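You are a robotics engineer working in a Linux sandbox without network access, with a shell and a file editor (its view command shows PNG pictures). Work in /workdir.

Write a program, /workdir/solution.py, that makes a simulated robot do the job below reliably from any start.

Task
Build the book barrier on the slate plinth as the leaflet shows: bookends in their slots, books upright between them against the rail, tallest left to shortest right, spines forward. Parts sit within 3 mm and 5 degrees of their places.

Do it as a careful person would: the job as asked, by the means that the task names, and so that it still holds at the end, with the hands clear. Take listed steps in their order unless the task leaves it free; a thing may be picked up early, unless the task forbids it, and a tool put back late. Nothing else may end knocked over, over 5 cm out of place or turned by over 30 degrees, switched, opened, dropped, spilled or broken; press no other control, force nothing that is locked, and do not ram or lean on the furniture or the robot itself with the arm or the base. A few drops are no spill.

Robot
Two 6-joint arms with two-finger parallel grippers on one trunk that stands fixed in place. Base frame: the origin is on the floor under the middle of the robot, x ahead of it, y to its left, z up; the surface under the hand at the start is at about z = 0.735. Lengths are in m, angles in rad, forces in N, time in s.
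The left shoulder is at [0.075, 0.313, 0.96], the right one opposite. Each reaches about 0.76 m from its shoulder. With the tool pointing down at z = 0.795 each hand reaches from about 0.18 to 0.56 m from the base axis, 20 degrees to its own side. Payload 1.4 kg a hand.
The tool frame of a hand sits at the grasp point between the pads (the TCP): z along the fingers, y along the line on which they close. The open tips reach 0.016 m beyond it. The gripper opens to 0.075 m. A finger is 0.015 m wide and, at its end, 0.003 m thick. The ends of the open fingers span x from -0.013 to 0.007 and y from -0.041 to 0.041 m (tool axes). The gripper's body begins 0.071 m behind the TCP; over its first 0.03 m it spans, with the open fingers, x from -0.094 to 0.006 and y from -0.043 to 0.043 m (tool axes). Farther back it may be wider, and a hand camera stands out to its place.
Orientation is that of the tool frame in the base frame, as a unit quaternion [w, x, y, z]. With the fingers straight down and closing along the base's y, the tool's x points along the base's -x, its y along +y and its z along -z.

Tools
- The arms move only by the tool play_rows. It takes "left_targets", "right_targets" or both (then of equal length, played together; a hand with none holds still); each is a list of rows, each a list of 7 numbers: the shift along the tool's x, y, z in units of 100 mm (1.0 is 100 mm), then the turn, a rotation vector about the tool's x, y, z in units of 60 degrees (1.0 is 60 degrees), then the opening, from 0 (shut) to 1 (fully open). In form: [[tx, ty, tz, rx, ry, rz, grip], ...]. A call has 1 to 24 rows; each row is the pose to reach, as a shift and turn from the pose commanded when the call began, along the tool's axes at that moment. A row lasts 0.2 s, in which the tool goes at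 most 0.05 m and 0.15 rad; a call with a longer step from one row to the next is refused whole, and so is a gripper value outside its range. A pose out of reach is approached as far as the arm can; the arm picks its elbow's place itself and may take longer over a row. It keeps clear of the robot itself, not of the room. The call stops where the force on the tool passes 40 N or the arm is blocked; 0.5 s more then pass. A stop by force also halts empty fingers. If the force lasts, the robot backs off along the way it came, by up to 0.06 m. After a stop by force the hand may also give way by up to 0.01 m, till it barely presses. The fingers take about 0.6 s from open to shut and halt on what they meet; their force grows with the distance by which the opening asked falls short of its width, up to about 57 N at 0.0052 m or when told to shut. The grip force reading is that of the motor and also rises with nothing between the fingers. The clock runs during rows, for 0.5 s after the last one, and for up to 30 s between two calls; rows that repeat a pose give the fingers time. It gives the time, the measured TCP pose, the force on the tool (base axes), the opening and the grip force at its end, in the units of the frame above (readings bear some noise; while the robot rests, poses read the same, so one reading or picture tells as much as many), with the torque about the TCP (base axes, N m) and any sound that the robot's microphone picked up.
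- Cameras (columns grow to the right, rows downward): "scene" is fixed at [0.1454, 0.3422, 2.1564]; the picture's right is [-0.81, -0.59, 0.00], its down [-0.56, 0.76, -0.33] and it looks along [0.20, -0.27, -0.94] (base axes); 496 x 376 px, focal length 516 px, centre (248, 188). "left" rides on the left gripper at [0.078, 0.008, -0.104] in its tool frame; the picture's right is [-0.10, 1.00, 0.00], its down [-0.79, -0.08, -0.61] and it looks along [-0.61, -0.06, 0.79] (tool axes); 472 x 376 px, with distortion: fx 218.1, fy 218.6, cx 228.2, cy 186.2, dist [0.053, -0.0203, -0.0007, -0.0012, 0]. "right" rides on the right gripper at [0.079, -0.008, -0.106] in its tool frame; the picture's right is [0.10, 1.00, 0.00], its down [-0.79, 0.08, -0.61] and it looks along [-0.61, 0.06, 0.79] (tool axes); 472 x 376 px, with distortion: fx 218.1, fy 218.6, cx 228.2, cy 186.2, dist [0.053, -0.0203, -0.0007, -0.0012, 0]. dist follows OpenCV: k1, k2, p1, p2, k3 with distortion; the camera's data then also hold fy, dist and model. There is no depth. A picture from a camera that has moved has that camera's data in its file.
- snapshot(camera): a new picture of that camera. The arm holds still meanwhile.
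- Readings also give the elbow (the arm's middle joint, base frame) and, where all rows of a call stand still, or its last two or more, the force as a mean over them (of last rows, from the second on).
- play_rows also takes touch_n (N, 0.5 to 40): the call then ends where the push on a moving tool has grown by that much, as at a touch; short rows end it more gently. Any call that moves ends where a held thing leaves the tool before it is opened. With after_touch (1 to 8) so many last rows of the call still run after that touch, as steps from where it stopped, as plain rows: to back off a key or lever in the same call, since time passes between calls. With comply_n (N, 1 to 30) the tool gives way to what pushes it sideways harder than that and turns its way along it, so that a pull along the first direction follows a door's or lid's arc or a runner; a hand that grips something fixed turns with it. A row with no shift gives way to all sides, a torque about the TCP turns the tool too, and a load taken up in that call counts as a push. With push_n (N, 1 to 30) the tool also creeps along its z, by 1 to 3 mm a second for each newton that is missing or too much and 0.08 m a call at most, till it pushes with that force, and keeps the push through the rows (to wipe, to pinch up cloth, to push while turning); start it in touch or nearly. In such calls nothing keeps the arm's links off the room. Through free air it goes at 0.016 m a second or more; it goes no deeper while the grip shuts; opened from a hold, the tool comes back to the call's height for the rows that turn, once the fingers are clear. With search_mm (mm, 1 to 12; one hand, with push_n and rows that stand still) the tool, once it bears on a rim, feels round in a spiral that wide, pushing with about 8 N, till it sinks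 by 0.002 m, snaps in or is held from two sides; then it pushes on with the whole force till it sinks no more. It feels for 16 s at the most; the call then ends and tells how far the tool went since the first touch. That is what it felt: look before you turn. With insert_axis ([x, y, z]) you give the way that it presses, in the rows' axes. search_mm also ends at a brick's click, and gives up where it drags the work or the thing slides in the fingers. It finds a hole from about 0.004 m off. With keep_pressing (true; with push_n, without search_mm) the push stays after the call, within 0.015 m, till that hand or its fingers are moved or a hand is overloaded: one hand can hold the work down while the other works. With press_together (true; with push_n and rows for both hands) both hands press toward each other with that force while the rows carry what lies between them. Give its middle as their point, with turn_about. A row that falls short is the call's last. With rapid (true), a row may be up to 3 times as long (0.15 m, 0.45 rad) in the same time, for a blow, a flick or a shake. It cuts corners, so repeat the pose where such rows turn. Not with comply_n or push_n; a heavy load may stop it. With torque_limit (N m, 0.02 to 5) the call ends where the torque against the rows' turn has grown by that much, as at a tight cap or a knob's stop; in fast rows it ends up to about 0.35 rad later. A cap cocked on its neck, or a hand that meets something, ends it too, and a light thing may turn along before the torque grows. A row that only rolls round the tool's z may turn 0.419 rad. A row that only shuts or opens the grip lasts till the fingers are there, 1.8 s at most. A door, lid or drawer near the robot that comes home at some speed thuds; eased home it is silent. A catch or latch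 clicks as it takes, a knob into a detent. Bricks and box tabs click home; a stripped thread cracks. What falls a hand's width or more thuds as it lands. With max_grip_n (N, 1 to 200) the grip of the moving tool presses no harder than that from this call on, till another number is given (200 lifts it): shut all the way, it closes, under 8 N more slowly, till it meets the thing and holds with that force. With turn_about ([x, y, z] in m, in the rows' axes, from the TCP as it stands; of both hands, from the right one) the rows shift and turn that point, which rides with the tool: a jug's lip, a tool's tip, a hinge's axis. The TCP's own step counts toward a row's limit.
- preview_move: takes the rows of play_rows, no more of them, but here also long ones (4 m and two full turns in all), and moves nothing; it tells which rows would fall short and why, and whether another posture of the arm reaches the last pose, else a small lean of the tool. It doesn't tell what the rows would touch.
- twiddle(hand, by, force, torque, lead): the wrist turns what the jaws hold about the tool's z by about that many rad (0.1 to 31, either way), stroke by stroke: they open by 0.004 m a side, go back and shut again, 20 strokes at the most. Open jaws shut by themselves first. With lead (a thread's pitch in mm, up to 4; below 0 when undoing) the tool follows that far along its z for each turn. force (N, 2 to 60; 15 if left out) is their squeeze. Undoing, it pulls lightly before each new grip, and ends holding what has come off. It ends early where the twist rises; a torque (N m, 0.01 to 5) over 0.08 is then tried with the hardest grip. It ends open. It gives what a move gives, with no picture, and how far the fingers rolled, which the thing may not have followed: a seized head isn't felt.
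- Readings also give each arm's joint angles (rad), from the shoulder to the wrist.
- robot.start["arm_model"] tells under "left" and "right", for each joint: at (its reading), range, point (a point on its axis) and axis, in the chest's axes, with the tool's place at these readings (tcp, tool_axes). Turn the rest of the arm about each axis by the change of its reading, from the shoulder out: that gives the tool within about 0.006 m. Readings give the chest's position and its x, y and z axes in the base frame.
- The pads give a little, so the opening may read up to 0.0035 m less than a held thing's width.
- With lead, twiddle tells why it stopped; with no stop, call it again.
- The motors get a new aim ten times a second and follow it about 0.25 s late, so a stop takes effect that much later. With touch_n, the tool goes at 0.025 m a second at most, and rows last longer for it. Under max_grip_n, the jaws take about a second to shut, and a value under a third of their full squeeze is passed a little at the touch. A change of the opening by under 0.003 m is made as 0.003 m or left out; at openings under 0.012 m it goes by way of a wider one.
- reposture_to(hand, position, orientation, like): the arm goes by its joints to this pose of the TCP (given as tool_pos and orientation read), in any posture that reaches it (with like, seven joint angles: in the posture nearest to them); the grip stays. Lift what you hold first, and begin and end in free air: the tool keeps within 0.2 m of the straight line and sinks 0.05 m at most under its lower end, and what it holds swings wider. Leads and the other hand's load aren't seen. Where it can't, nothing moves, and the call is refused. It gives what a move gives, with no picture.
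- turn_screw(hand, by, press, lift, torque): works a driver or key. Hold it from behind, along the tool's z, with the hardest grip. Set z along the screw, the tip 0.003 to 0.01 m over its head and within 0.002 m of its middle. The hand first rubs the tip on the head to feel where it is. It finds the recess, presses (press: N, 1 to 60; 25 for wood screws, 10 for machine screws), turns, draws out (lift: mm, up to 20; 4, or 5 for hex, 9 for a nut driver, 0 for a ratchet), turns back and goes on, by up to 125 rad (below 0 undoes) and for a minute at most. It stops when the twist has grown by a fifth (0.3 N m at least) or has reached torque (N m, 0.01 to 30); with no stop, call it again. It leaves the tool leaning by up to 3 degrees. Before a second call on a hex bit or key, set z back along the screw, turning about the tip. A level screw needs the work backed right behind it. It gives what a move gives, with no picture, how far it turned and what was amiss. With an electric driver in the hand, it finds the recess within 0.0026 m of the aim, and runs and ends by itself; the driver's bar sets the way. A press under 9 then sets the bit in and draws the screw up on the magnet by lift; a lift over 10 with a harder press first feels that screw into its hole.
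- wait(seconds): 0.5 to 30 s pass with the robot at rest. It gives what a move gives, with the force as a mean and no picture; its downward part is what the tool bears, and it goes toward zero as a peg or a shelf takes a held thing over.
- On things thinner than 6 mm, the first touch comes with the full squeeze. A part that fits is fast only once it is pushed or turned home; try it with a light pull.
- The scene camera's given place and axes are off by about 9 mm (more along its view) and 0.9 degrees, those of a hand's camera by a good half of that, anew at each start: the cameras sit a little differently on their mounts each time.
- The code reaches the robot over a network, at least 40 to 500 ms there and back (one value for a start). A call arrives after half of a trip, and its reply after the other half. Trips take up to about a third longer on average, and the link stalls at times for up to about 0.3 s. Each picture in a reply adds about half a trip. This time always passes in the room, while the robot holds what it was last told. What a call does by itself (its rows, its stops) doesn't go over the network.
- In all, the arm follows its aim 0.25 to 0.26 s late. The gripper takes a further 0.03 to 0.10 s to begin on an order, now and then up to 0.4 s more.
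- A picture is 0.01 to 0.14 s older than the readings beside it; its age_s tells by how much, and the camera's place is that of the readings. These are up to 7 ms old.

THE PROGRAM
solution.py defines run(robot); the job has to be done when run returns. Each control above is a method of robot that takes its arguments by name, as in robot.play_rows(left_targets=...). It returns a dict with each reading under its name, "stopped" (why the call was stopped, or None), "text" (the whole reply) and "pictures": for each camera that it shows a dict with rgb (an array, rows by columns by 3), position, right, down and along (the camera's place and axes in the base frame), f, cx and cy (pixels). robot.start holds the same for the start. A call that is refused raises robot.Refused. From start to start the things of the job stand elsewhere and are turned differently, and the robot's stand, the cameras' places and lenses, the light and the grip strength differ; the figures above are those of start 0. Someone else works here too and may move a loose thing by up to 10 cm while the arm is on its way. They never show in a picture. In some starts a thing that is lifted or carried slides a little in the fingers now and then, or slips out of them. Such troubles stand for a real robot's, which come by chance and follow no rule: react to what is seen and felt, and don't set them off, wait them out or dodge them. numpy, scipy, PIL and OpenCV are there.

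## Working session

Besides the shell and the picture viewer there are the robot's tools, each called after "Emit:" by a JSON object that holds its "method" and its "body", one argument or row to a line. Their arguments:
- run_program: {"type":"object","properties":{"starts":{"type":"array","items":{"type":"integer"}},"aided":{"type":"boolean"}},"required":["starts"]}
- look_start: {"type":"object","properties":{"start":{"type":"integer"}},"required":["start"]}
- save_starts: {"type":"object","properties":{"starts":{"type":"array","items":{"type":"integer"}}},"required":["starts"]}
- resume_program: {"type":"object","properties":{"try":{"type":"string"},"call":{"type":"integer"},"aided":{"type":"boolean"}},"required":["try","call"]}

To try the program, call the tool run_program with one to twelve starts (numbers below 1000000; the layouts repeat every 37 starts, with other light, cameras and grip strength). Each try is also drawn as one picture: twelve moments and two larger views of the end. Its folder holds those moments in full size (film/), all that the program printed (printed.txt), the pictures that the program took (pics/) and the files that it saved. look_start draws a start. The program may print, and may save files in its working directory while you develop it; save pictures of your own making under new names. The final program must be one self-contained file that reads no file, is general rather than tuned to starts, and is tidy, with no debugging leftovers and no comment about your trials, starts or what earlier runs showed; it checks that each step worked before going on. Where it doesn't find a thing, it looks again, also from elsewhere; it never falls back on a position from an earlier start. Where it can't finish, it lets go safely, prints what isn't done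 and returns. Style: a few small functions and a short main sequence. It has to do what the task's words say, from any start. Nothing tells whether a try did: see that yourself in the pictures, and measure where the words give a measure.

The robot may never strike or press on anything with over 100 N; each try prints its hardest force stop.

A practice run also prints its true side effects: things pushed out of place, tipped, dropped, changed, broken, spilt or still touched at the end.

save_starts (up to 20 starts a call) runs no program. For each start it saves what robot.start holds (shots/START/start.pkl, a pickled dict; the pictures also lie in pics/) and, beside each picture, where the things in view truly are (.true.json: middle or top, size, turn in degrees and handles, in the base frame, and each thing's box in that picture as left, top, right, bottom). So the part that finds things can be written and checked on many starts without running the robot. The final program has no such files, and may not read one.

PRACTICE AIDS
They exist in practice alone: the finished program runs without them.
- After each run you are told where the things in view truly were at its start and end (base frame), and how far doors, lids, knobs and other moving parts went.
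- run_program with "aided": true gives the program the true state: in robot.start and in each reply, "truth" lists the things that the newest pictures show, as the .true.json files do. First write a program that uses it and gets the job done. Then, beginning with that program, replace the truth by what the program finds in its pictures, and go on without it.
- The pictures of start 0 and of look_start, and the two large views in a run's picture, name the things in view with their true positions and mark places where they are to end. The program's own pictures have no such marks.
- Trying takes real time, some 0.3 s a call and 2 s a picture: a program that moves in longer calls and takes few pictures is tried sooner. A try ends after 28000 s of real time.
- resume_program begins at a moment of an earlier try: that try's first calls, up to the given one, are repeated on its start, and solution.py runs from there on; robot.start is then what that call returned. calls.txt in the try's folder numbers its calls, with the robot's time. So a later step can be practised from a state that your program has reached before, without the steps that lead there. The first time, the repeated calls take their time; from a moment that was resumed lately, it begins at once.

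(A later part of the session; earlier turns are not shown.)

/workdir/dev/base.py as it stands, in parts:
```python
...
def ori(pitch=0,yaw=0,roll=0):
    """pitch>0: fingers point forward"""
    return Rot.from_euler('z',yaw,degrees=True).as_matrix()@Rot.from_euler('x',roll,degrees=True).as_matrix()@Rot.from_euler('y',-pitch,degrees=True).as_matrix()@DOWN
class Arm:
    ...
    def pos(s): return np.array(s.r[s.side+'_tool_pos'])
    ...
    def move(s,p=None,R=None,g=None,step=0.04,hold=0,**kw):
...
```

View /workdir/runs/004_start0/film.png

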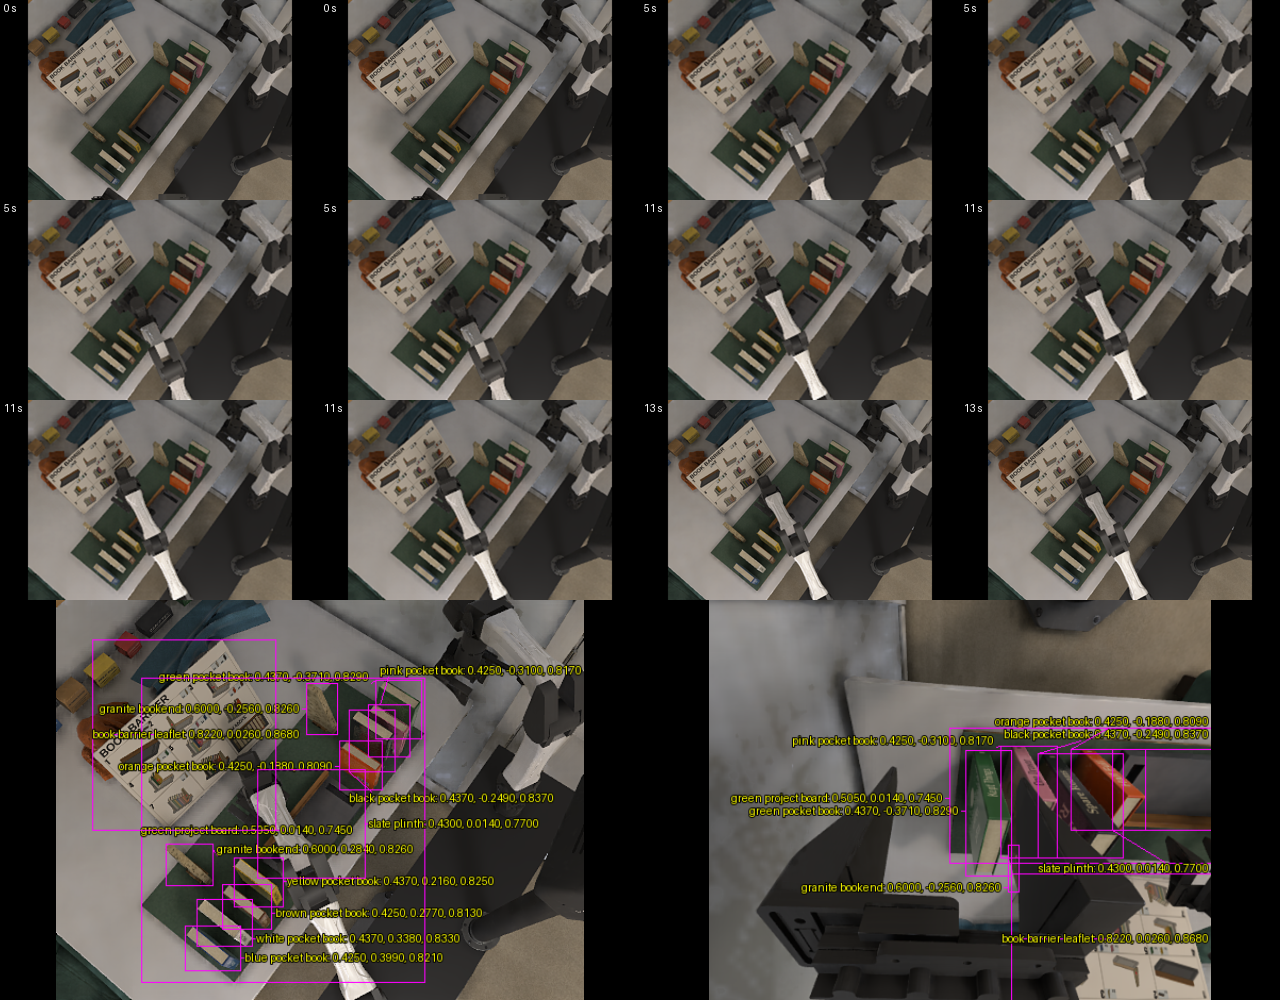

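```bash
cd /workdir && cat > dev/kin.py <<'E'
class Kin:
    def __init__(s, start, side):
        m=start['arm_model'][side]; idx=[0,1,3,4,5,6]
        c=np.array(start['chest position'])
        s.at=np.array(m['at'])[idx]; s.range=np.array(m['range'])[idx]
        s.point=np.array(m['point'])[idx]+c; a=np.array(m['axis'])[idx]; s.axis=a/np.linalg.norm(a,axis=1)[:,None]
        s.tcp=np.array(m['tcp'])+c; s.R0=Rot.from_matrix(np.array(m['tool_axes']).T).as_matrix()
    def fk(s,q,jac=False):
        R=np.eye(3); t=np.zeros(3); ax=[];pt=[]
        for i in range(6):
            ax.append(R@s.axis[i]); pt.append(R@s.point[i]+t)
            Ri=cv2.Rodrigues(s.axis[i]*(q[i]-s.at[i]))[0]
            t=t+R@(s.point[i]-Ri@s.point[i]); R=R@Ri
        p=R@s.tcp+t
        if jac:
            ax=np.array(ax); pt=np.array(pt)
            return p,R@s.R0,np.vstack([np.cross(ax,p-pt).T,ax.T]),pt
        return p,R@s.R0
    def ik(s,p,R,q=None):
        q=s.at.copy() if q is None else np.array(q,float)
        for _ in range(60):
            p0,R0,J,_=s.fk(q,True)
            e=np.r_[p-p0,0.3*cv2.Rodrigues(R@R0.T)[0].ravel()]; J=J*np.array([1,1,1,.3,.3,.3])[:,None]
            if np.linalg.norm(e)<1e-5: break
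            dq=np.linalg.solve(J.T@J+1e-4*np.eye(6),J.T@e)
            q=q+dq*min(1,0.4/np.abs(dq).max())
            q[2]=max(q[2],-0.3)
        margin=np.minimum(q-s.range[:,0],s.range[:,1]-q).min()
        return q,(margin if np.linalg.norm(e)<1e-3 else -9)
E
cat > /tmp/t.py <<'E'
exec(open('/workdir/dev/base.py').read()); exec(open('/workdir/dev/kin.py').read())
np.set_printoptions(precision=3,suppress=True,linewidth=200)
d=pickle.load(open('shots/0/start.pkl','rb'))
K=Kin(d,'left')
print(K.fk([0.403, 0.86, 1.676, -0.796, 1.798, 0.037]))
p,R,J,pt=K.fk(np.array([0,0,np.pi/2,0,np.pi/2,0]),True); print(p,R,pt,J)
for pitch in [0,10,20,30,45,60,75,90]:
  for y in [0.3,0.014,-0.1]:
    print('pitch',pitch,'y',y)
    for z in [1.15,1.1,1.05,1.0,0.95,0.9,0.85,0.8]:
        xs=[x for x in np.arange(0.2,0.85,0.01) if K.ik(np.array([x,y,z]),ori(pitch))[1]>0.03]
        print('  z%.2f:'%z,('%.2f-%.2f'%(min(xs),max(xs)) if xs else '-'),end='')
    print()
E
python3 /tmp/t.py
cat > dev/e1.py <<'E'
def run(robot):
    L=Arm(robot,'left'); Rr=Arm(robot,'right')
    def show(a,r):
        print('cmd',a.p, 'err',a.pos()-a.p, 'reach' in r['text']); robot.snapshot(camera='left')
    show(L,L.move([0.30,0.40,1.0],ori(20)))
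    show(L,L.move([0.45,0.05,1.0],ori(60,-10)))
    show(L,L.move([0.62,0.05,0.98],ori(80,-10)))
    show(L,L.move([0.74,0.12,1.0],ori(85,-5)))
    show(L,L.move([0.74,0.03,1.0],ori(85,-5)))
    show(L,L.move([0.74,-0.06,1.0],ori(85,-5)))
    show(L,L.move([0.72,-0.06,0.92],ori(85,-5)))
    show(L,L.move([0.72,0.03,0.92],ori(85,-5)))
    show(L,L.move([0.72,0.12,0.92],ori(85,-5)))
    show(L,L.move([0.70,0.12,0.85],ori(75,-5)))
    show(L,L.move([0.70,0.03,0.85],ori(75,-5)))
    show(L,L.move([0.70,-0.06,0.85],ori(75,-5)))
    show(L,L.move([0.52,0.014,0.95],ori(25,0)))
    show(L,L.move([0.48,0.014,0.88],ori(0,0)))
    show(L,L.move([0.48,0.13,0.84],ori(0,0)))
    show(L,L.move([0.48,0.014,0.86],ori(60,0)))
    show(L,L.move([0.35,0.014,0.84],ori(70,0)))
E
cat dev/base.py dev/e1.py > solution.py
```

```text
(array([0.658, 0.084, 0.882]), array([[-0.161,  0.172,  0.972],
       [ 0.03 ,  0.985, -0.169],
       [-0.986,  0.002, -0.164]]))
[0.565 0.3   1.24 ] [[ 0. -0.  1.]
 [ 0.  1.  0.]
 [-1.  0.  0.]] [[0.06  0.3   0.919]
 [0.08  0.3   0.96 ]
 [0.08  0.3   1.224]
 [0.325 0.3   1.284]
 [0.399 0.3   1.324]
 [0.434 0.3   1.284]] [[ 0.     0.28   0.016 -0.044 -0.     0.   ]
 [-0.505  0.     0.    -0.     0.166 -0.044]
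 [ 0.    -0.485 -0.485 -0.24   0.    -0.   ]
 [ 0.    -0.    -0.    -0.    -0.    -1.   ]
 [ 0.     1.     1.     1.    -0.    -0.   ]
 [-1.     0.    -0.    -0.     1.    -0.   ]]
pitch 0 y 0.3
  z1.15: -  z1.10: -  z1.05: -  z1.00: 0.20-0.40  z0.95: 0.20-0.47  z0.90: 0.20-0.51  z0.85: 0.20-0.53  z0.80: 0.20-0.54
pitch 0 y 0.014
  z1.15: -  z1.10: -  z1.05: -  z1.00: 0.20-0.27  z0.95: 0.20-0.37  z0.90: 0.20-0.41  z0.85: 0.20-0.44  z0.80: 0.20-0.46
pitch 0 y -0.1
  z1.15: -  z1.10: -  z1.05: -  z1.00: -  z0.95: 0.20-0.23  z0.90: 0.20-0.30  z0.85: 0.20-0.34  z0.80: 0.20-0.36
pitch 10 y 0.3
  z1.15: -  z1.10: -  z1.05: 0.23-0.40  z1.00: 0.20-0.49  z0.95: 0.20-0.53  z0.90: 0.20-0.56  z0.85: 0.20-0.57  z0.80: 0.20-0.58
pitch 10 y 0.014
  z1.15: -  z1.10: -  z1.05: -  z1.00: 0.20-0.36  z0.95: 0.20-0.43  z0.90: 0.20-0.47  z0.85: 0.20-0.49  z0.80: 0.20-0.50
pitch 10 y -0.1
  z1.15: -  z1.10: -  z1.05: -  z1.00: -  z0.95: 0.20-0.29  z0.90: 0.20-0.35  z0.85: 0.20-0.39  z0.80: 0.20-0.40
pitch 20 y 0.3
  z1.15: -  z1.10: 0.27-0.40  z1.05: 0.20-0.50  z1.00: 0.20-0.55  z0.95: 0.20-0.58  z0.90: 0.20-0.60  z0.85: 0.20-0.62  z0.80: 0.20-0.63
pitch 20 y 0.014
  z1.15: -  z1.10: -  z1.05: 0.20-0.35  z1.00: 0.20-0.44  z0.95: 0.20-0.49  z0.90: 0.20-0.51  z0.85: 0.20-0.53  z0.80: 0.20-0.54
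pitch 20 y -0.1
  z1.15: -  z1.10: -  z1.05: -  z1.00: 0.20-0.24  z0.95: 0.20-0.36  z0.90: 0.20-0.40  z0.85: 0.20-0.43  z0.80: 0.20-0.45
pitch 30 y 0.3
  z1.15: 0.30-0.41  z1.10: 0.20-0.51  z1.05: 0.20-0.56  z1.00: 0.20-0.60  z0.95: 0.20-0.63  z0.90: 0.20-0.65  z0.85: 0.20-0.66  z0.80: 0.23-0.67
pitch 30 y 0.014
  z1.15: -  z1.10: -  z1.05: 0.20-0.45  z1.00: 0.20-0.50  z0.95: 0.20-0.53  z0.90: 0.20-0.56  z0.85: 0.20-0.58  z0.80: 0.20-0.59
pitch 30 y -0.1
  z1.15: -  z1.10: -  z1.05: -  z1.00: 0.20-0.36  z0.95: 0.20-0.42  z0.90: 0.20-0.45  z0.85: 0.20-0.48  z0.80: 0.20-0.49
pitch 45 y 0.3
  z1.15: 0.20-0.55  z1.10: 0.20-0.60  z1.05: 0.20-0.64  z1.00: 0.20-0.67  z0.95: 0.20-0.69  z0.90: 0.20-0.71  z0.85: 0.20-0.72  z0.80: 0.31-0.73
pitch 45 y 0.014
  z1.15: 0.32-0.39  z1.10: 0.22-0.49  z1.05: 0.20-0.54  z1.00: 0.20-0.58  z0.95: 0.20-0.61  z0.90: 0.20-0.63  z0.85: 0.20-0.64  z0.80: 0.20-0.65
pitch 45 y -0.1
  z1.15: -  z1.10: -  z1.05: 0.22-0.40  z1.00: 0.20-0.46  z0.95: 0.20-0.50  z0.90: 0.20-0.53  z0.85: 0.20-0.55  z0.80: 0.20-0.56
pitch 60 y 0.3
  z1.15: 0.20-0.64  z1.10: 0.20-0.68  z1.05: 0.20-0.72  z1.00: 0.20-0.74  z0.95: 0.22-0.76  z0.90: 0.25-0.77  z0.85: 0.35-0.78  z0.80: 0.36-0.78
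pitch 60 y 0.014
  z1.15: 0.24-0.53  z1.10: 0.21-0.59  z1.05: 0.20-0.63  z1.00: 0.20-0.66  z0.95: 0.20-0.68  z0.90: 0.20-0.69  z0.85: 0.20-0.70  z0.80: 0.20-0.70
pitch 60 y -0.1
  z1.15: -  z1.10: 0.25-0.45  z1.05: 0.20-0.51  z1.00: 0.20-0.55  z0.95: 0.20-0.58  z0.90: 0.20-0.60  z0.85: 0.20-0.61  z0.80: 0.20-0.62
pitch 75 y 0.3
  z1.15: 0.20-0.72  z1.10: 0.20-0.75  z1.05: 0.21-0.78  z1.00: 0.26-0.79  z0.95: 0.28-0.80  z0.90: 0.39-0.81  z0.85: 0.41-0.81  z0.80: 0.49-0.81
pitch 75 y 0.014
  z1.15: 0.23-0.63  z1.10: 0.21-0.67  z1.05: 0.20-0.70  z1.00: 0.20-0.72  z0.95: 0.20-0.73  z0.90: 0.20-0.74  z0.85: 0.20-0.74  z0.80: 0.20-0.74
pitch 75 y -0.1
  z1.15: 0.25-0.51  z1.10: 0.23-0.57  z1.05: 0.20-0.60  z1.00: 0.20-0.63  z0.95: 0.20-0.65  z0.90: 0.20-0.66  z0.85: 0.20-0.66  z0.80: 0.20-0.66
pitch 90 y 0.3
  z1.15: 0.23-0.78  z1.10: 0.25-0.80  z1.05: 0.29-0.81  z1.00: 0.36-0.83  z0.95: 0.41-0.83  z0.90: 0.54-0.83  z0.85: 0.60-0.83  z0.80: 0.63-0.82
pitch 90 y 0.014
  z1.15: 0.25-0.70  z1.10: 0.25-0.72  z1.05: 0.25-0.74  z1.00: 0.25-0.75  z0.95: 0.25-0.76  z0.90: 0.35-0.76  z0.85: 0.46-0.76  z0.80: 0.51-0.75
pitch 90 y -0.1
  z1.15: 0.26-0.61  z1.10: 0.26-0.64  z1.05: 0.26-0.66  z1.00: 0.26-0.67  z0.95: 0.26-0.68  z0.90: 0.26-0.68  z0.85: 0.26-0.68  z0.80: 0.27-0.67
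```

Emit:
{"method": "run_program", "body": {
  "starts": [0],
  "aided": true
}}

```text
start 0: the program ran to its end; ended at 26 s after 34 calls; force stops 0; side effects: none; picture: runs/005_start0/film.png
truly, at the start (base frame, m): granite bookend middle [0.6, 0.284, 0.826], turned -90.0 degrees; granite bookend middle [0.6, -0.256, 0.826], turned -90.0 degrees; black pocket book middle [0.437, -0.249, 0.837], turned -90.0 degrees; white pocket book middle [0.437, 0.338, 0.833], turned -90.0 degrees; green pocket book middle [0.437, -0.371, 0.829], turned -90.0 degrees; yellow pocket book middle [0.437, 0.216, 0.825], turned -90.0 degrees; blue pocket book middle [0.425, 0.399, 0.821], turned -90.0 degrees; pink pocket book middle [0.425, -0.31, 0.817], turned -90.0 degrees; brown pocket book middle [0.425, 0.277, 0.813], turned -90.0 degrees; orange pocket book middle [0.425, -0.188, 0.809], turned -90.0 degrees
truly, at the end (base frame, m): granite bookend middle [0.6, 0.284, 0.826], turned -90.0 degrees; granite bookend middle [0.6, -0.256, 0.826], turned -90.0 degrees; black pocket book middle [0.437, -0.249, 0.837], turned -90.0 degrees; white pocket book middle [0.438, 0.436, 0.791], turned -89.0 degrees; green pocket book middle [0.437, -0.371, 0.829], turned -90.0 degrees; yellow pocket book middle [0.437, 0.297, 0.788], turned -89.0 degrees; blue pocket book middle [0.424, 0.5, 0.753], turned 90.0 degrees; pink pocket book middle [0.425, -0.31, 0.817], turned -90.0 degrees; brown pocket book middle [0.424, 0.349, 0.783], turned -89.0 degrees; orange pocket book middle [0.425, -0.188, 0.809], turned -90.0 degrees; slate plinth middle [0.43, 0.014, 0.77], turned -90.0 degrees; green project board middle [0.505, 0.014, 0.745],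 turned -90.0 degrees; book barrier leaflet middle [0.822, 0.026, 0.868], turned -95.0 degrees
truly, parts that move: brown shipping box front bottom flap turns from 90 (shut) to 0 (open) degrees: 0 at the start, 0 to 0 on the way, 0 at the end
cmd [0.3 0.4 1. ] err [-0.0013  0.0015 -0.0021] False
cmd [0.45 0.05 1.  ] err [-0.0021 -0.0004 -0.0021] False
cmd [0.62 0.05 0.98] err [-0.0025 -0.0008  0.0007] False
cmd [0.74 0.12 1.  ] err [-0.0025  0.0002  0.0046] False
cmd [0.74 0.03 1.  ] err [-0.0047 -0.0016  0.0028] False
cmd [ 0.74 -0.06  1.  ] err [-0.0007  0.0439  0.0052] True
cmd [ 0.72 -0.06  0.92] err [-0.002   0.048  -0.0411] False
cmd [0.72 0.03 0.92] err [-0.0008  0.0444 -0.0093] False
cmd [0.72 0.12 0.92] err [-0.0007  0.0423 -0.0072] False
cmd [0.7  0.12 0.85] err [0.0008 0.0431 0.0094] False
cmd [0.7  0.03 0.85] err [0.0003 0.0429 0.0022] False
cmd [ 0.7  -0.06  0.85] err [0.0002 0.044  0.0004] False
cmd [0.52  0.014 0.95 ] err [0.002  0.0428 0.0024] False
cmd [0.48  0.014 0.88 ] err [0.0327 0.0327 0.0292] True
cmd [0.48 0.13 0.84] err [0.0141 0.0448 0.014 ] False
cmd [0.48  0.014 0.86 ] err [0.0166 0.0453 0.0259] False
cmd [0.35  0.014 0.84 ] err [0.0224 0.0434 0.0053] False
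```

```bash
cd /workdir && ls runs/005_start0/pics | grep png | tr '\n' ' ' && cat > dev/mm.py <<'E'
import numpy as np, cv2, sys
out=sys.argv[1]; ncol=int(sys.argv[2]); sc=float(sys.argv[3]); rot=int(sys.argv[4])
ims=[]
for f in sys.argv[5:]:
    im=cv2.imread(f)
    if rot: im=im[::-1,::-1].copy()
    im=cv2.resize(im,None,fx=sc,fy=sc,interpolation=cv2.INTER_CUBIC if sc>=1 else cv2.INTER_AREA)
    if ims and im.shape!=ims[0].shape: im=cv2.resize(im,ims[0].shape[1::-1])
    cv2.putText(im,f.split('/')[-1][:-4],(5,15),0,0.5,(0,255,255),1)
    ims.append(im)
while len(ims)%ncol: ims.append(np.zeros_like(ims[0]))
cv2.imwrite(out,np.vstack([np.hstack(ims[i:i+ncol]) for i in range(0,len(ims),ncol)]))
E
python3 dev/mm.py view/a.png 4 1 1 $(ls runs/005_start0/pics/0[0-9][0-9]_left.png | tail -16)
```

```text
000_left.png 000_right.png 000_scene.png 002_left.png 004_left.png 007_left.png 009_left.png 011_left.png 013_left.png 016_left.png 018_left.png 020_left.png 022_left.png 024_left.png 027_left.png 029_left.png 031_left.png 033_left.png 036_left.png 038_left.png 
```

View /workdir/view/a.png

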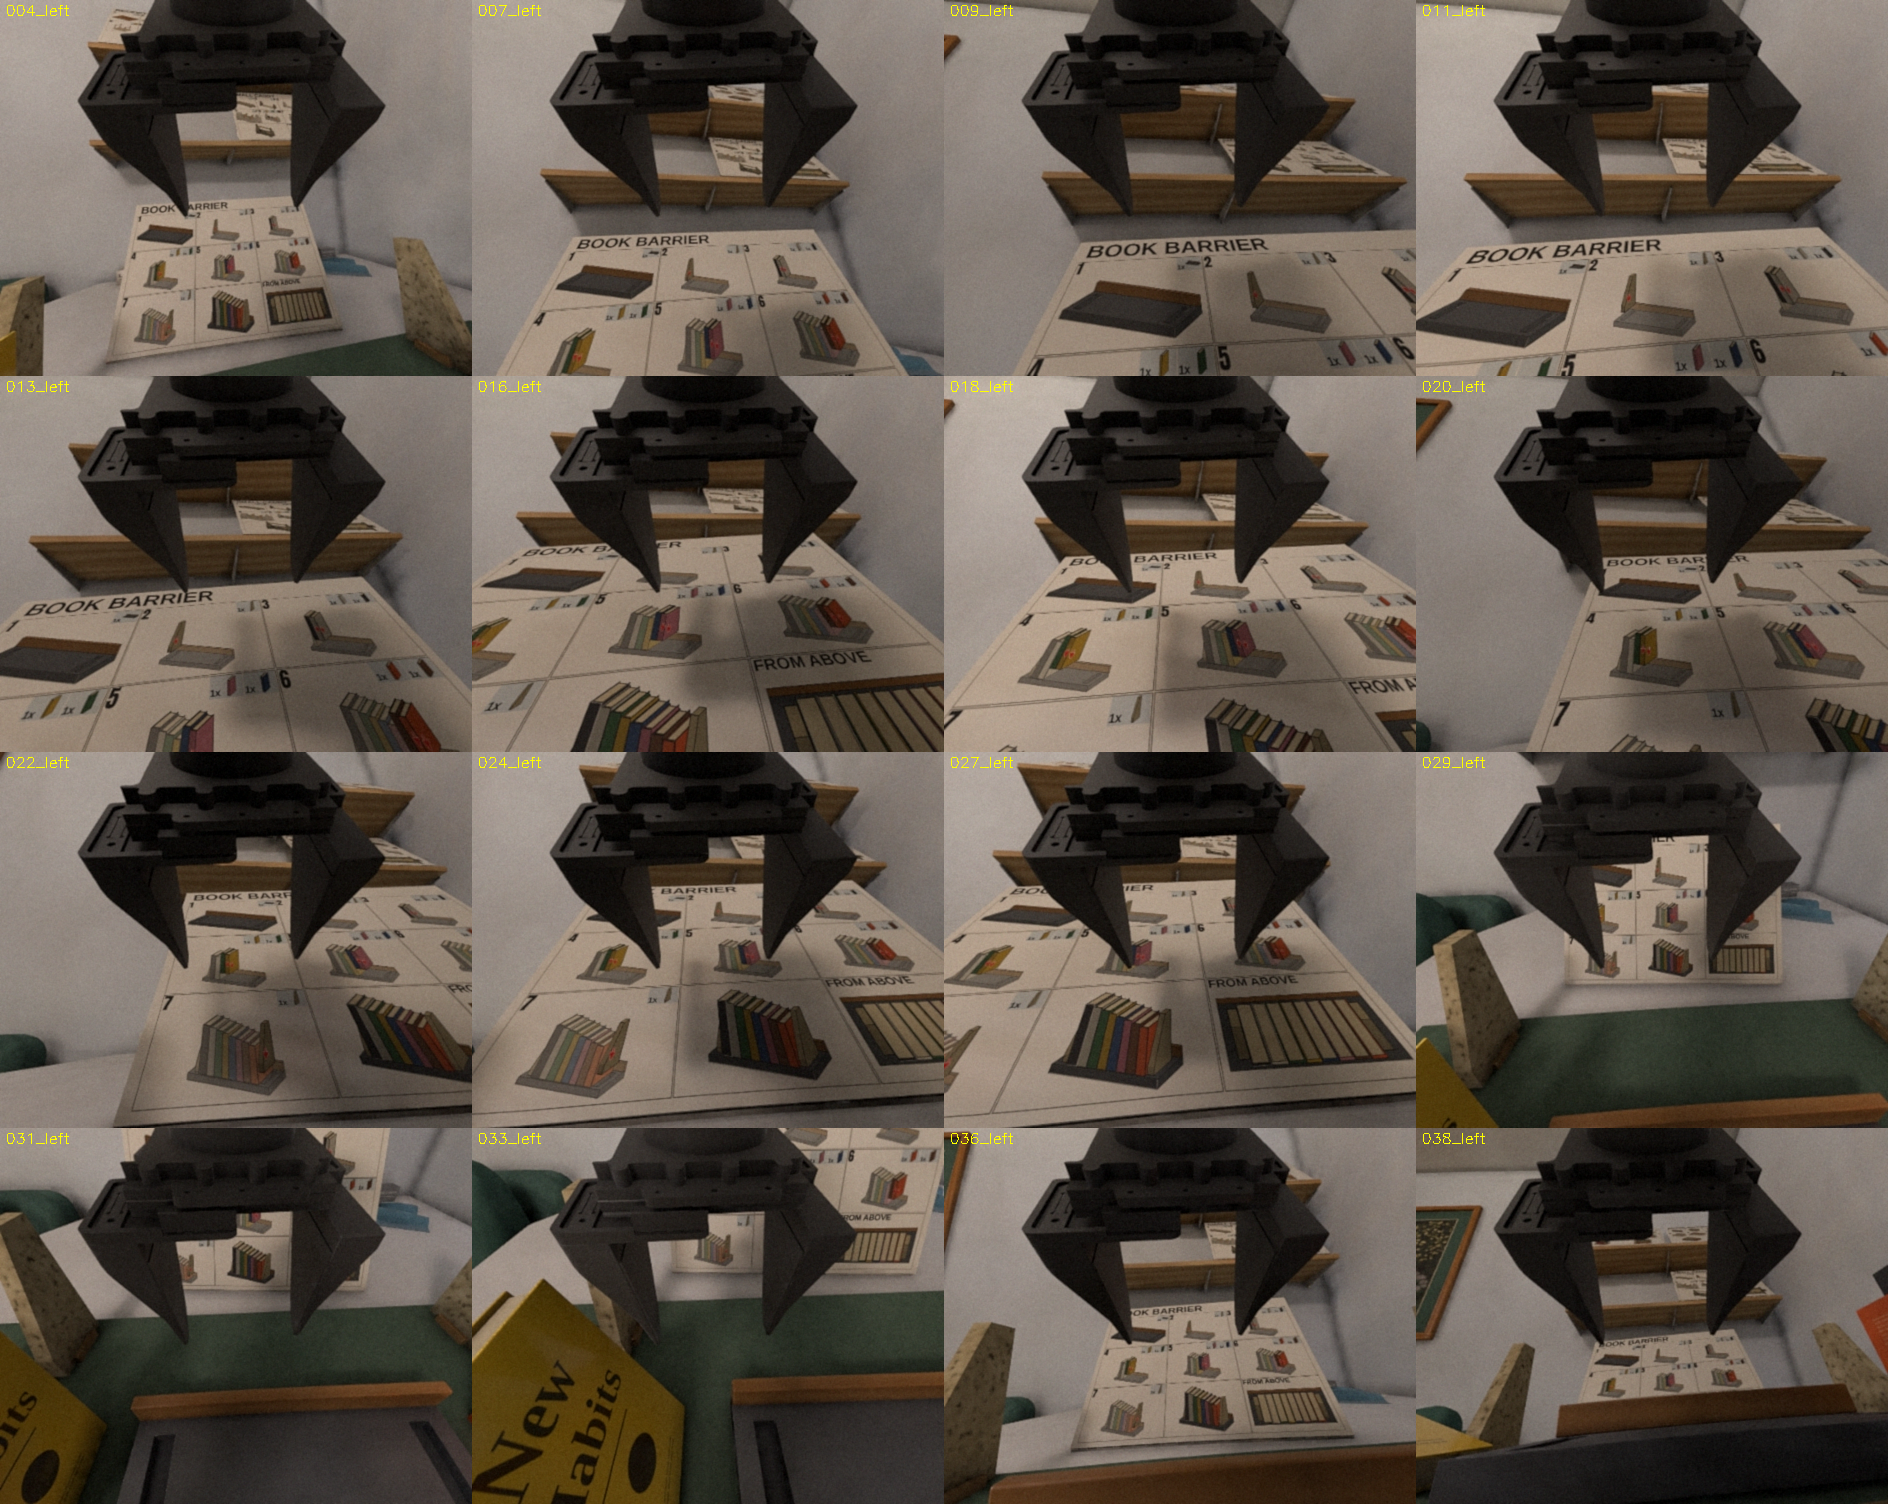

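```bash
cd /workdir && cat > /tmp/t.py <<'E'
import cv2,numpy as np
def crop(f,x0,y0,x1,y1,s):
    im=cv2.imread(f)[::-1,::-1][y0:y1,x0:x1]
    im=np.clip(im.astype(float)*1.4,0,255).astype(np.uint8)
    return cv2.resize(im,None,fx=s,fy=s,interpolation=cv2.INTER_CUBIC)
P='runs/005_start0/pics/'
a=crop(P+'027_left.png',0,216,472,376,3)
b=crop(P+'011_left.png',0,216,472,376,3)
c=crop(P+'022_left.png',0,216,472,376,3)
cv2.imwrite('view/a.png',np.vstack([a,b,c]))
E
python3 /tmp/t.py
```

```text
(no output)
```

View /workdir/view/a.png

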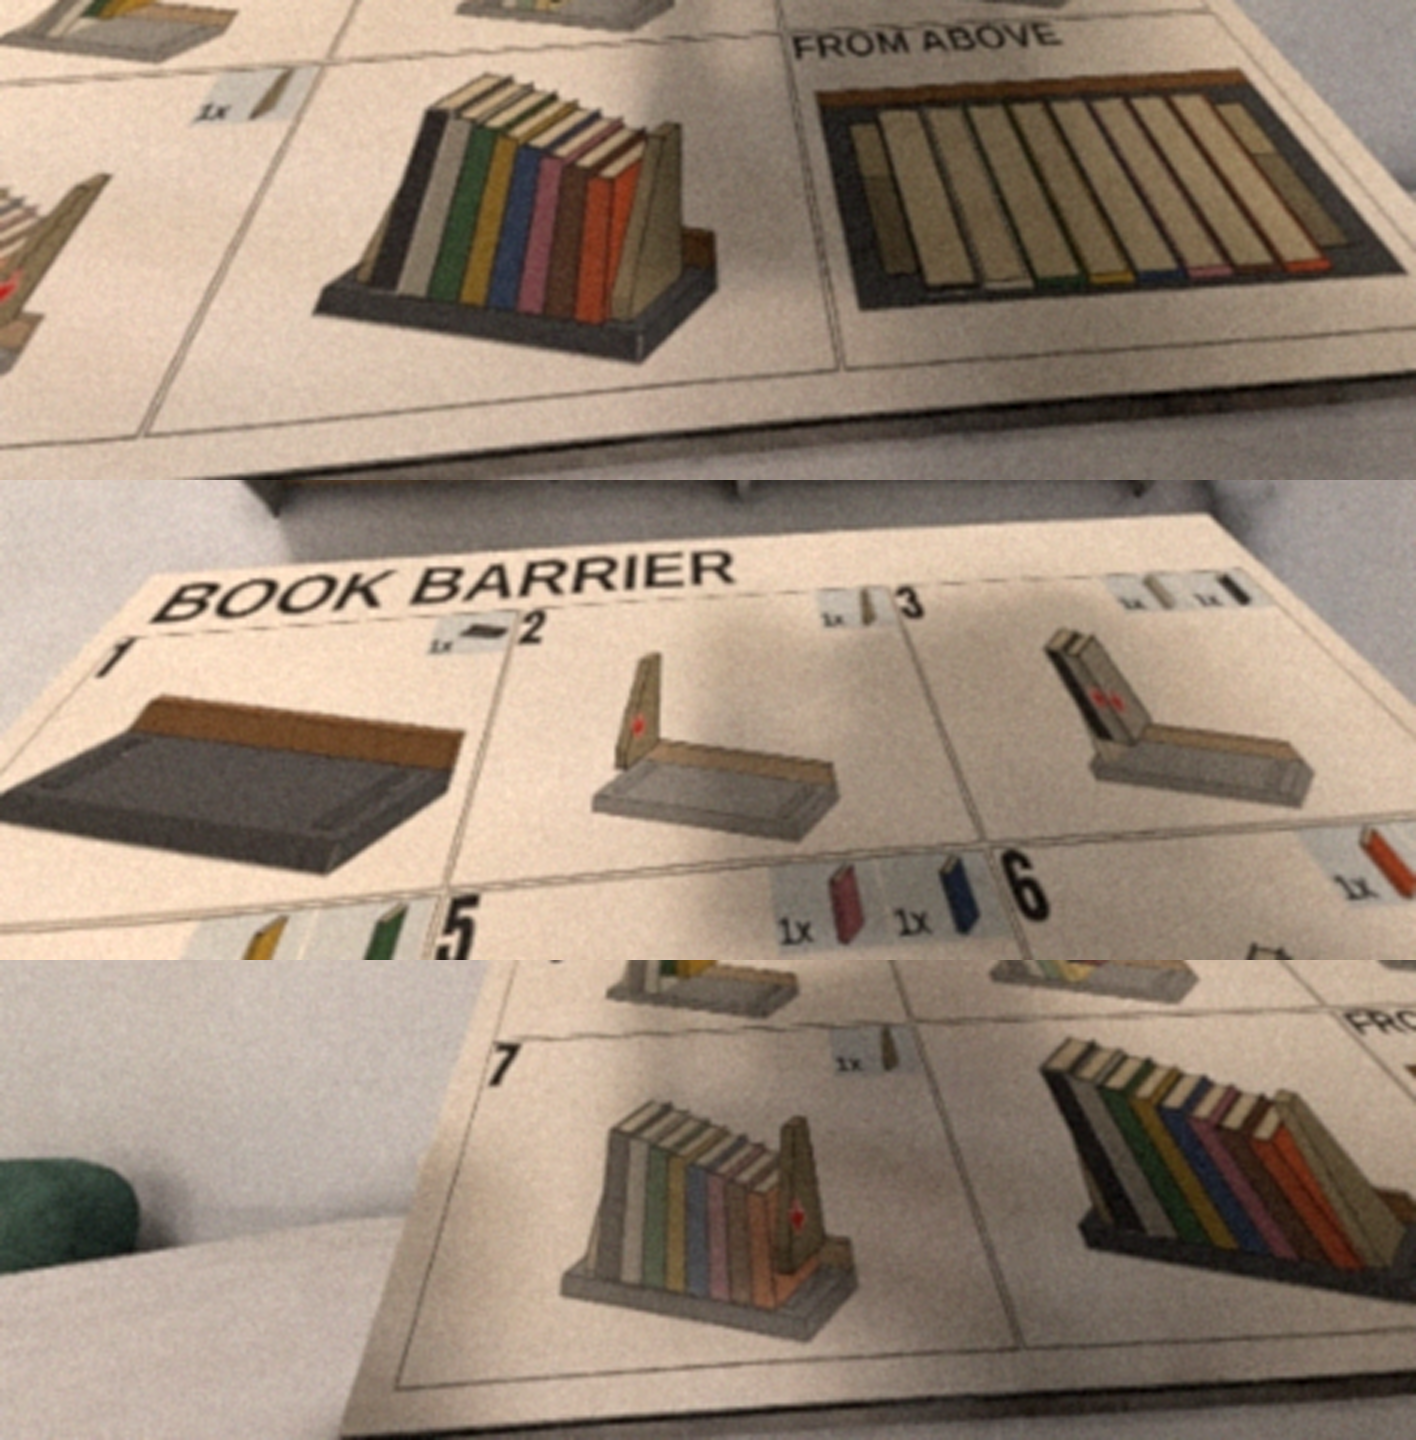

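```bash
cd /workdir && cat > dev/base.py <<'E'
import numpy as np, cv2, pickle, time, os, sys
from scipy.spatial.transform import Rotation as Rot
np.set_printoptions(precision=4,suppress=True,linewidth=200)
def quat_R(q): return Rot.from_quat([q[1],q[2],q[3],q[0]]).as_matrix()
DOWN=np.diag([-1.,1.,-1.])
def ori(pitch=0,yaw=0,roll=0):
    return Rot.from_euler('z',yaw,degrees=True).as_matrix()@Rot.from_euler('x',roll,degrees=True).as_matrix()@Rot.from_euler('y',-pitch,degrees=True).as_matrix()@DOWN
exec(open('/workdir/dev/kin.py').read())
class Logged:
    def __init__(s,robot):
        s.robot=robot; s.start=robot.start; s.Refused=robot.Refused; s.f=open('log.pkl','wb'); s.n=0
        pickle.dump(('start',{},robot.start),s.f)
    def note(s,**kw): pickle.dump(('note',kw,None),s.f); s.f.flush()
    def __getattr__(s,name):
        def call(**kw):
            r=getattr(s.robot,name)(**kw); s.n+=1
            pickle.dump((name,kw,r),s.f); s.f.flush()
            return r
        return call
def load(path):
    out=[]
    with open(path+'/log.pkl','rb') as f:
        while True:
            try: out.append(pickle.load(f))
            except Exception: return out
class Arm:
    def __init__(s,robot,side):
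        s.robot=robot; s.side=side; s.r=robot.start; s.K=Kin(robot.start,side)
        s.p=np.array(s.r[side+'_tool_pos']); s.R=quat_R(s.r[side+'_orientation']); s.g=1.0
    def pos(s): return np.array(s.r[s.side+'_tool_pos'])
    def rot(s): return quat_R(s.r[s.side+'_orientation'])
    def q(s): return np.array(s.r[s.side+'_joint angles'])[[0,1,3,4,5,6]]
    def move(s,p=None,R=None,g=None,step=0.04,hold=0,**kw):
        p=s.p if p is None else np.array(p,float); R=s.R if R is None else R; g=s.g if g is None else g
        d=s.R.T@(p-s.p); rv=Rot.from_matrix(s.R.T@R).as_rotvec()
        n=max(1,int(np.ceil(max(np.linalg.norm(d)/step,np.linalg.norm(rv)/0.14))))
        q=s.q()
        for k in range(1,n+1):
            q,m=s.K.ik(s.p+s.R@d*k/n,s.R@Rot.from_rotvec(rv*k/n).as_matrix(),q)
            if m<0.01: print('UNREACHABLE',p,q,m); return None
        rows=[[*(d*k/n*10),*(rv*k/n/(np.pi/3)),g] for k in range(1,n+1)]
        rows+=[rows[-1]]*hold
        s.r=s.robot.play_rows(**{s.side+'_targets':[[float(x) for x in r] for r in rows]},**kw)
        s.p,s.R,s.g=p,R,g
        s.robot.note(side=s.side,p=p,R=R,q=q)
        print(s.side,'cmd',p,'err mm',np.round((s.pos()-p)*1000,1),'dq mrad',np.round((s.q()-q)*1000),'F',s.r[s.side+'_contact_force'],'g',s.r[s.side+'_grip_width'],s.r['stopped'] or '', 'REACH' if 'reach' in s.r['text'] else '')
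        return s.r
    def snap(s): return s.robot.snapshot(camera=s.side)
E
cat > dev/e1.py <<'E'
exec(open('/workdir/dev/base.py').read())
def run(robot):
    robot=Logged(robot)
    L=Arm(robot,'left'); R=Arm(robot,'right')
    def v(a,p,o,**k):
        if a.move(p,o,hold=1,**k): a.snap()
    for a,sg,y0 in ((L,1,0.014),(R,-1,0.014)):
        Y=lambda y:y0+sg*y
        v(a,[0.30,Y(0.28),1.02],ori(10))
        v(a,[0.42,Y(0.28),1.02],ori(15))
        v(a,[0.55,Y(0.27),1.0],ori(25))
        v(a,[0.33,Y(0.12),1.0],ori(10))
        v(a,[0.36,Y(0.0),0.95],ori(5))
        v(a,[0.40,Y(0.0),0.87],ori(5))
        v(a,[0.44,Y(0.06),0.83],ori(0))
        v(a,[0.42,Y(-0.04),0.83],ori(5))
        v(a,[0.38,Y(0.0),0.87],ori(45))
        v(a,[0.38,Y(0.04),0.87],ori(45))
        v(a,[0.38,Y(0.0),0.87],ori(45))
        v(a,[0.38,Y(-0.04),0.87],ori(45))
        v(a,[0.38,Y(0.0),0.87],ori(45))
        v(a,[0.38,Y(0.0),0.87],ori(45,8))
        v(a,[0.38,Y(0.0),0.87],ori(45))
        v(a,[0.38,Y(0.0),0.87],ori(45,0,8))
        v(a,[0.38,Y(0.0),0.87],ori(45))
        v(a,[0.38,Y(0.0),0.87],ori(45,0,-8))
        v(a,[0.38,Y(0.0),0.87],ori(45),g=0.5)
        v(a,[0.32,Y(0.0),0.85],ori(45),g=0)
        v(a,[0.30,Y(0.13),0.85],ori(45),g=0.6)
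        v(a,[0.31,Y(0.26),0.85],ori(45))
        v(a,[0.31,Y(0.38),0.85],ori(45))
        v(a,[0.31,Y(0.38),1.0],ori(45),g=1)
        v(a,[0.50,Y(0.27),1.0],ori(45))
        v(a,[0.52,Y(0.10),0.98],ori(35))
        v(a,[0.58,Y(0.15),0.90],ori(45,sg*20))
        v(a,[0.52,Y(0.10),1.0],ori(35))
        a.move([0.30,Y(0.35),1.02],ori(20))
    L.move([0.40,0.10,1.05],ori(50))
    R.move([0.40,-0.08,1.02],ori(50,70)); R.snap(); L.snap()
    R.move([0.33,-0.05,1.02],ori(50,70)); R.snap()
    L.move(g=0.35); R.snap()
E
cp dev/e1.py solution.py
```

```text
(no output)
```

Emit:
{"method": "run_program", "body": {
  "starts": [0],
  "aided": true
}}

```text
start 0: the program ran to its end; ended at 93 s after 122 calls; force stops 0; side effects: none; picture: runs/006_start0/film.png
truly, at the start (base frame, m): granite bookend middle [0.6, 0.284, 0.826], turned -90.0 degrees; granite bookend middle [0.6, -0.256, 0.826], turned -90.0 degrees; black pocket book middle [0.437, -0.249, 0.837], turned -90.0 degrees; white pocket book middle [0.437, 0.338, 0.833], turned -90.0 degrees; green pocket book middle [0.437, -0.371, 0.829], turned -90.0 degrees; yellow pocket book middle [0.437, 0.216, 0.825], turned -90.0 degrees; blue pocket book middle [0.425, 0.399, 0.821], turned -90.0 degrees; pink pocket book middle [0.425, -0.31, 0.817], turned -90.0 degrees; brown pocket book middle [0.425, 0.277, 0.813], turned -90.0 degrees; orange pocket book middle [0.425, -0.188, 0.809], turned -90.0 degrees
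truly, at the end (base frame, m): granite bookend middle [0.6, 0.284, 0.826], turned -90.0 degrees; granite bookend middle [0.6, -0.256, 0.826], turned -90.0 degrees; black pocket book middle [0.437, -0.249, 0.837], turned -90.0 degrees; white pocket book middle [0.437, 0.338, 0.833], turned -90.0 degrees; green pocket book middle [0.437, -0.371, 0.829], turned -90.0 degrees; yellow pocket book middle [0.437, 0.216, 0.825], turned -90.0 degrees; blue pocket book middle [0.425, 0.399, 0.821], turned -90.0 degrees; brown pocket book middle [0.425, 0.277, 0.813], turned -90.0 degrees; orange pocket book middle [0.425, -0.188, 0.809], turned -90.0 degrees; slate plinth middle [0.43, 0.014, 0.77], turned -90.0 degrees; green project board middle [0.505, 0.014, 0.745], turned -90.0 degrees
truly, parts that move: brown shipping box left bottom flap turns from 90 (shut) to 0 (open) degrees: 0 at the start, 0 to 0 on the way, 0 at the end; brown shipping box front bottom flap turns from 90 (shut) to 0 (open) degrees: 0 at the start, 0 to 0 on the way, 0 at the end
 2.1, -0.4] g 0.075  
right cmd [0.38  0.014 0.87 ] err mm [-4.6  0.8  0.7] dq mrad [12. -6.  5. 11. 10.  9.] F [-0.6, 0.0, 0.5] g 0.075  
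right cmd [0.38  0.014 0.87 ] err mm [-2.2 -1.6  2.9] dq mrad [  3. -17.  15.  -2.   2.  -3.] F [0.4, -1.0, 0.0] g 0.075  
right cmd [0.38  0.014 0.87 ] err mm [-2.8  0.4 -1.1] dq mrad [ 7.  3. -7. 19.  6.  0.] F [0.0, 1.1, -0.1] g 0.075  
right cmd [0.38  0.014 0.87 ] err mm [-1.6 -2.   1.7] dq mrad [ -2. -14.  13.   2.  -6.   8.] F [-0.2, -0.9, -0.3] g 0.075  
right cmd [0.38  0.014 0.87 ] err mm [-1.7 -0.8  1.7] dq mrad [  1. -14.  14.  -5.  -2.   3.] F [1.2, -0.7, 0.3] g 0.075  
right cmd [0.38  0.014 0.87 ] err mm [-1.9 -0.4 -1.2] dq mrad [ 4.  2. -1.  7.  4.  1.] F [1.3, 2.9, -0.2] g 0.038  
right cmd [0.32  0.014 0.85 ] err mm [-2.1 -0.3 -1.2] dq mrad [ 2.  1. -1. 10. -7.  0.] F [1.6, 1.3, -0.6] g 0.0  
right cmd [ 0.3   -0.116  0.85 ] err mm [-1.1  1.5 -1.6] dq mrad [ 7. 11. -6.  6.  7. 14.] F [-0.2, 1.0, 0.0] g 0.0454  
right cmd [ 0.31  -0.246  0.85 ] err mm [ 0.   0.8 -1.4] dq mrad [ 6. 11. -1. -3.  4.  2.] F [0.4, -0.1, 0.1] g 0.0454  
right cmd [ 0.31  -0.366  0.85 ] err mm [ 0.8 -0.4 -0.9] dq mrad [ 1.  8. -1. -6.  3. -1.] F [-0.2, 0.6, -0.5] g 0.0454  
right cmd [ 0.31  -0.366  1.   ] err mm [ 2.6  1.9 -2.9] dq mrad [16. 18. -0. -7. 13. 11.] F [1.2, -0.4, -0.7] g 0.075  
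right cmd [ 0.5   -0.256  1.   ] err mm [-1.3 -5.2  1.8] dq mrad [-14. -11.   8.  -1. -10. -13.] F [-0.9, 0.0, -0.9] g 0.075  
right cmd [ 0.52  -0.086  0.98 ] err mm [ 0.1 -4.2  3.1] dq mrad [ -9. -13.   7.  -2. -11. -12.] F [-1.2, -1.9, 0.0] g 0.075  
right cmd [ 0.58  -0.136  0.9  ] err mm [-0.6 -0.1  4.6] dq mrad [ -2. -12.   4.   0.  -9. -10.] F [-0.1, -0.4, 0.9] g 0.075  
right cmd [ 0.52  -0.086  1.   ] err mm [ 1.2 -1.4 -7.2] dq mrad [ -4.   8.  15. -13.   2.   1.] F [-0.8, 0.1, -1.4] g 0.075  
right cmd [ 0.3   -0.336  1.02 ] err mm [ 1.5 -0.6  2.1] dq mrad [  2.   6. -14.   5.   5.   1.] F [-0.8, 0.4, -1.6] g 0.075  
left cmd [0.4  0.1  1.05] err mm [  -9.4 -122.5    0.5] dq mrad [ 255.  368. -456.  228.  157.  240.] F [-0.6, 3.7, -2.7] g 0.0745  
right cmd [ 0.4  -0.08  1.02] err mm [-1.6 -9.2 -3. ] dq mrad [-19.  -8.  12.  18.   5.  -3.] F [-2.5, -5.0, -2.1] g 0.075  
right cmd [ 0.33 -0.05  1.02] err mm [ 23.6 -13.1  -1. ] dq mrad [-76.  58. -56.  31. -38. -52.] F [0.5, -1.3, 1.6] g 0.075  REACH
left cmd [0.4  0.1  1.05] err mm [  -7.5 -120.9    1.4] dq mrad [ 255.  375. -465.  235.  176.  234.] F [0.3, 1.1, -0.5] g 0.0262
```

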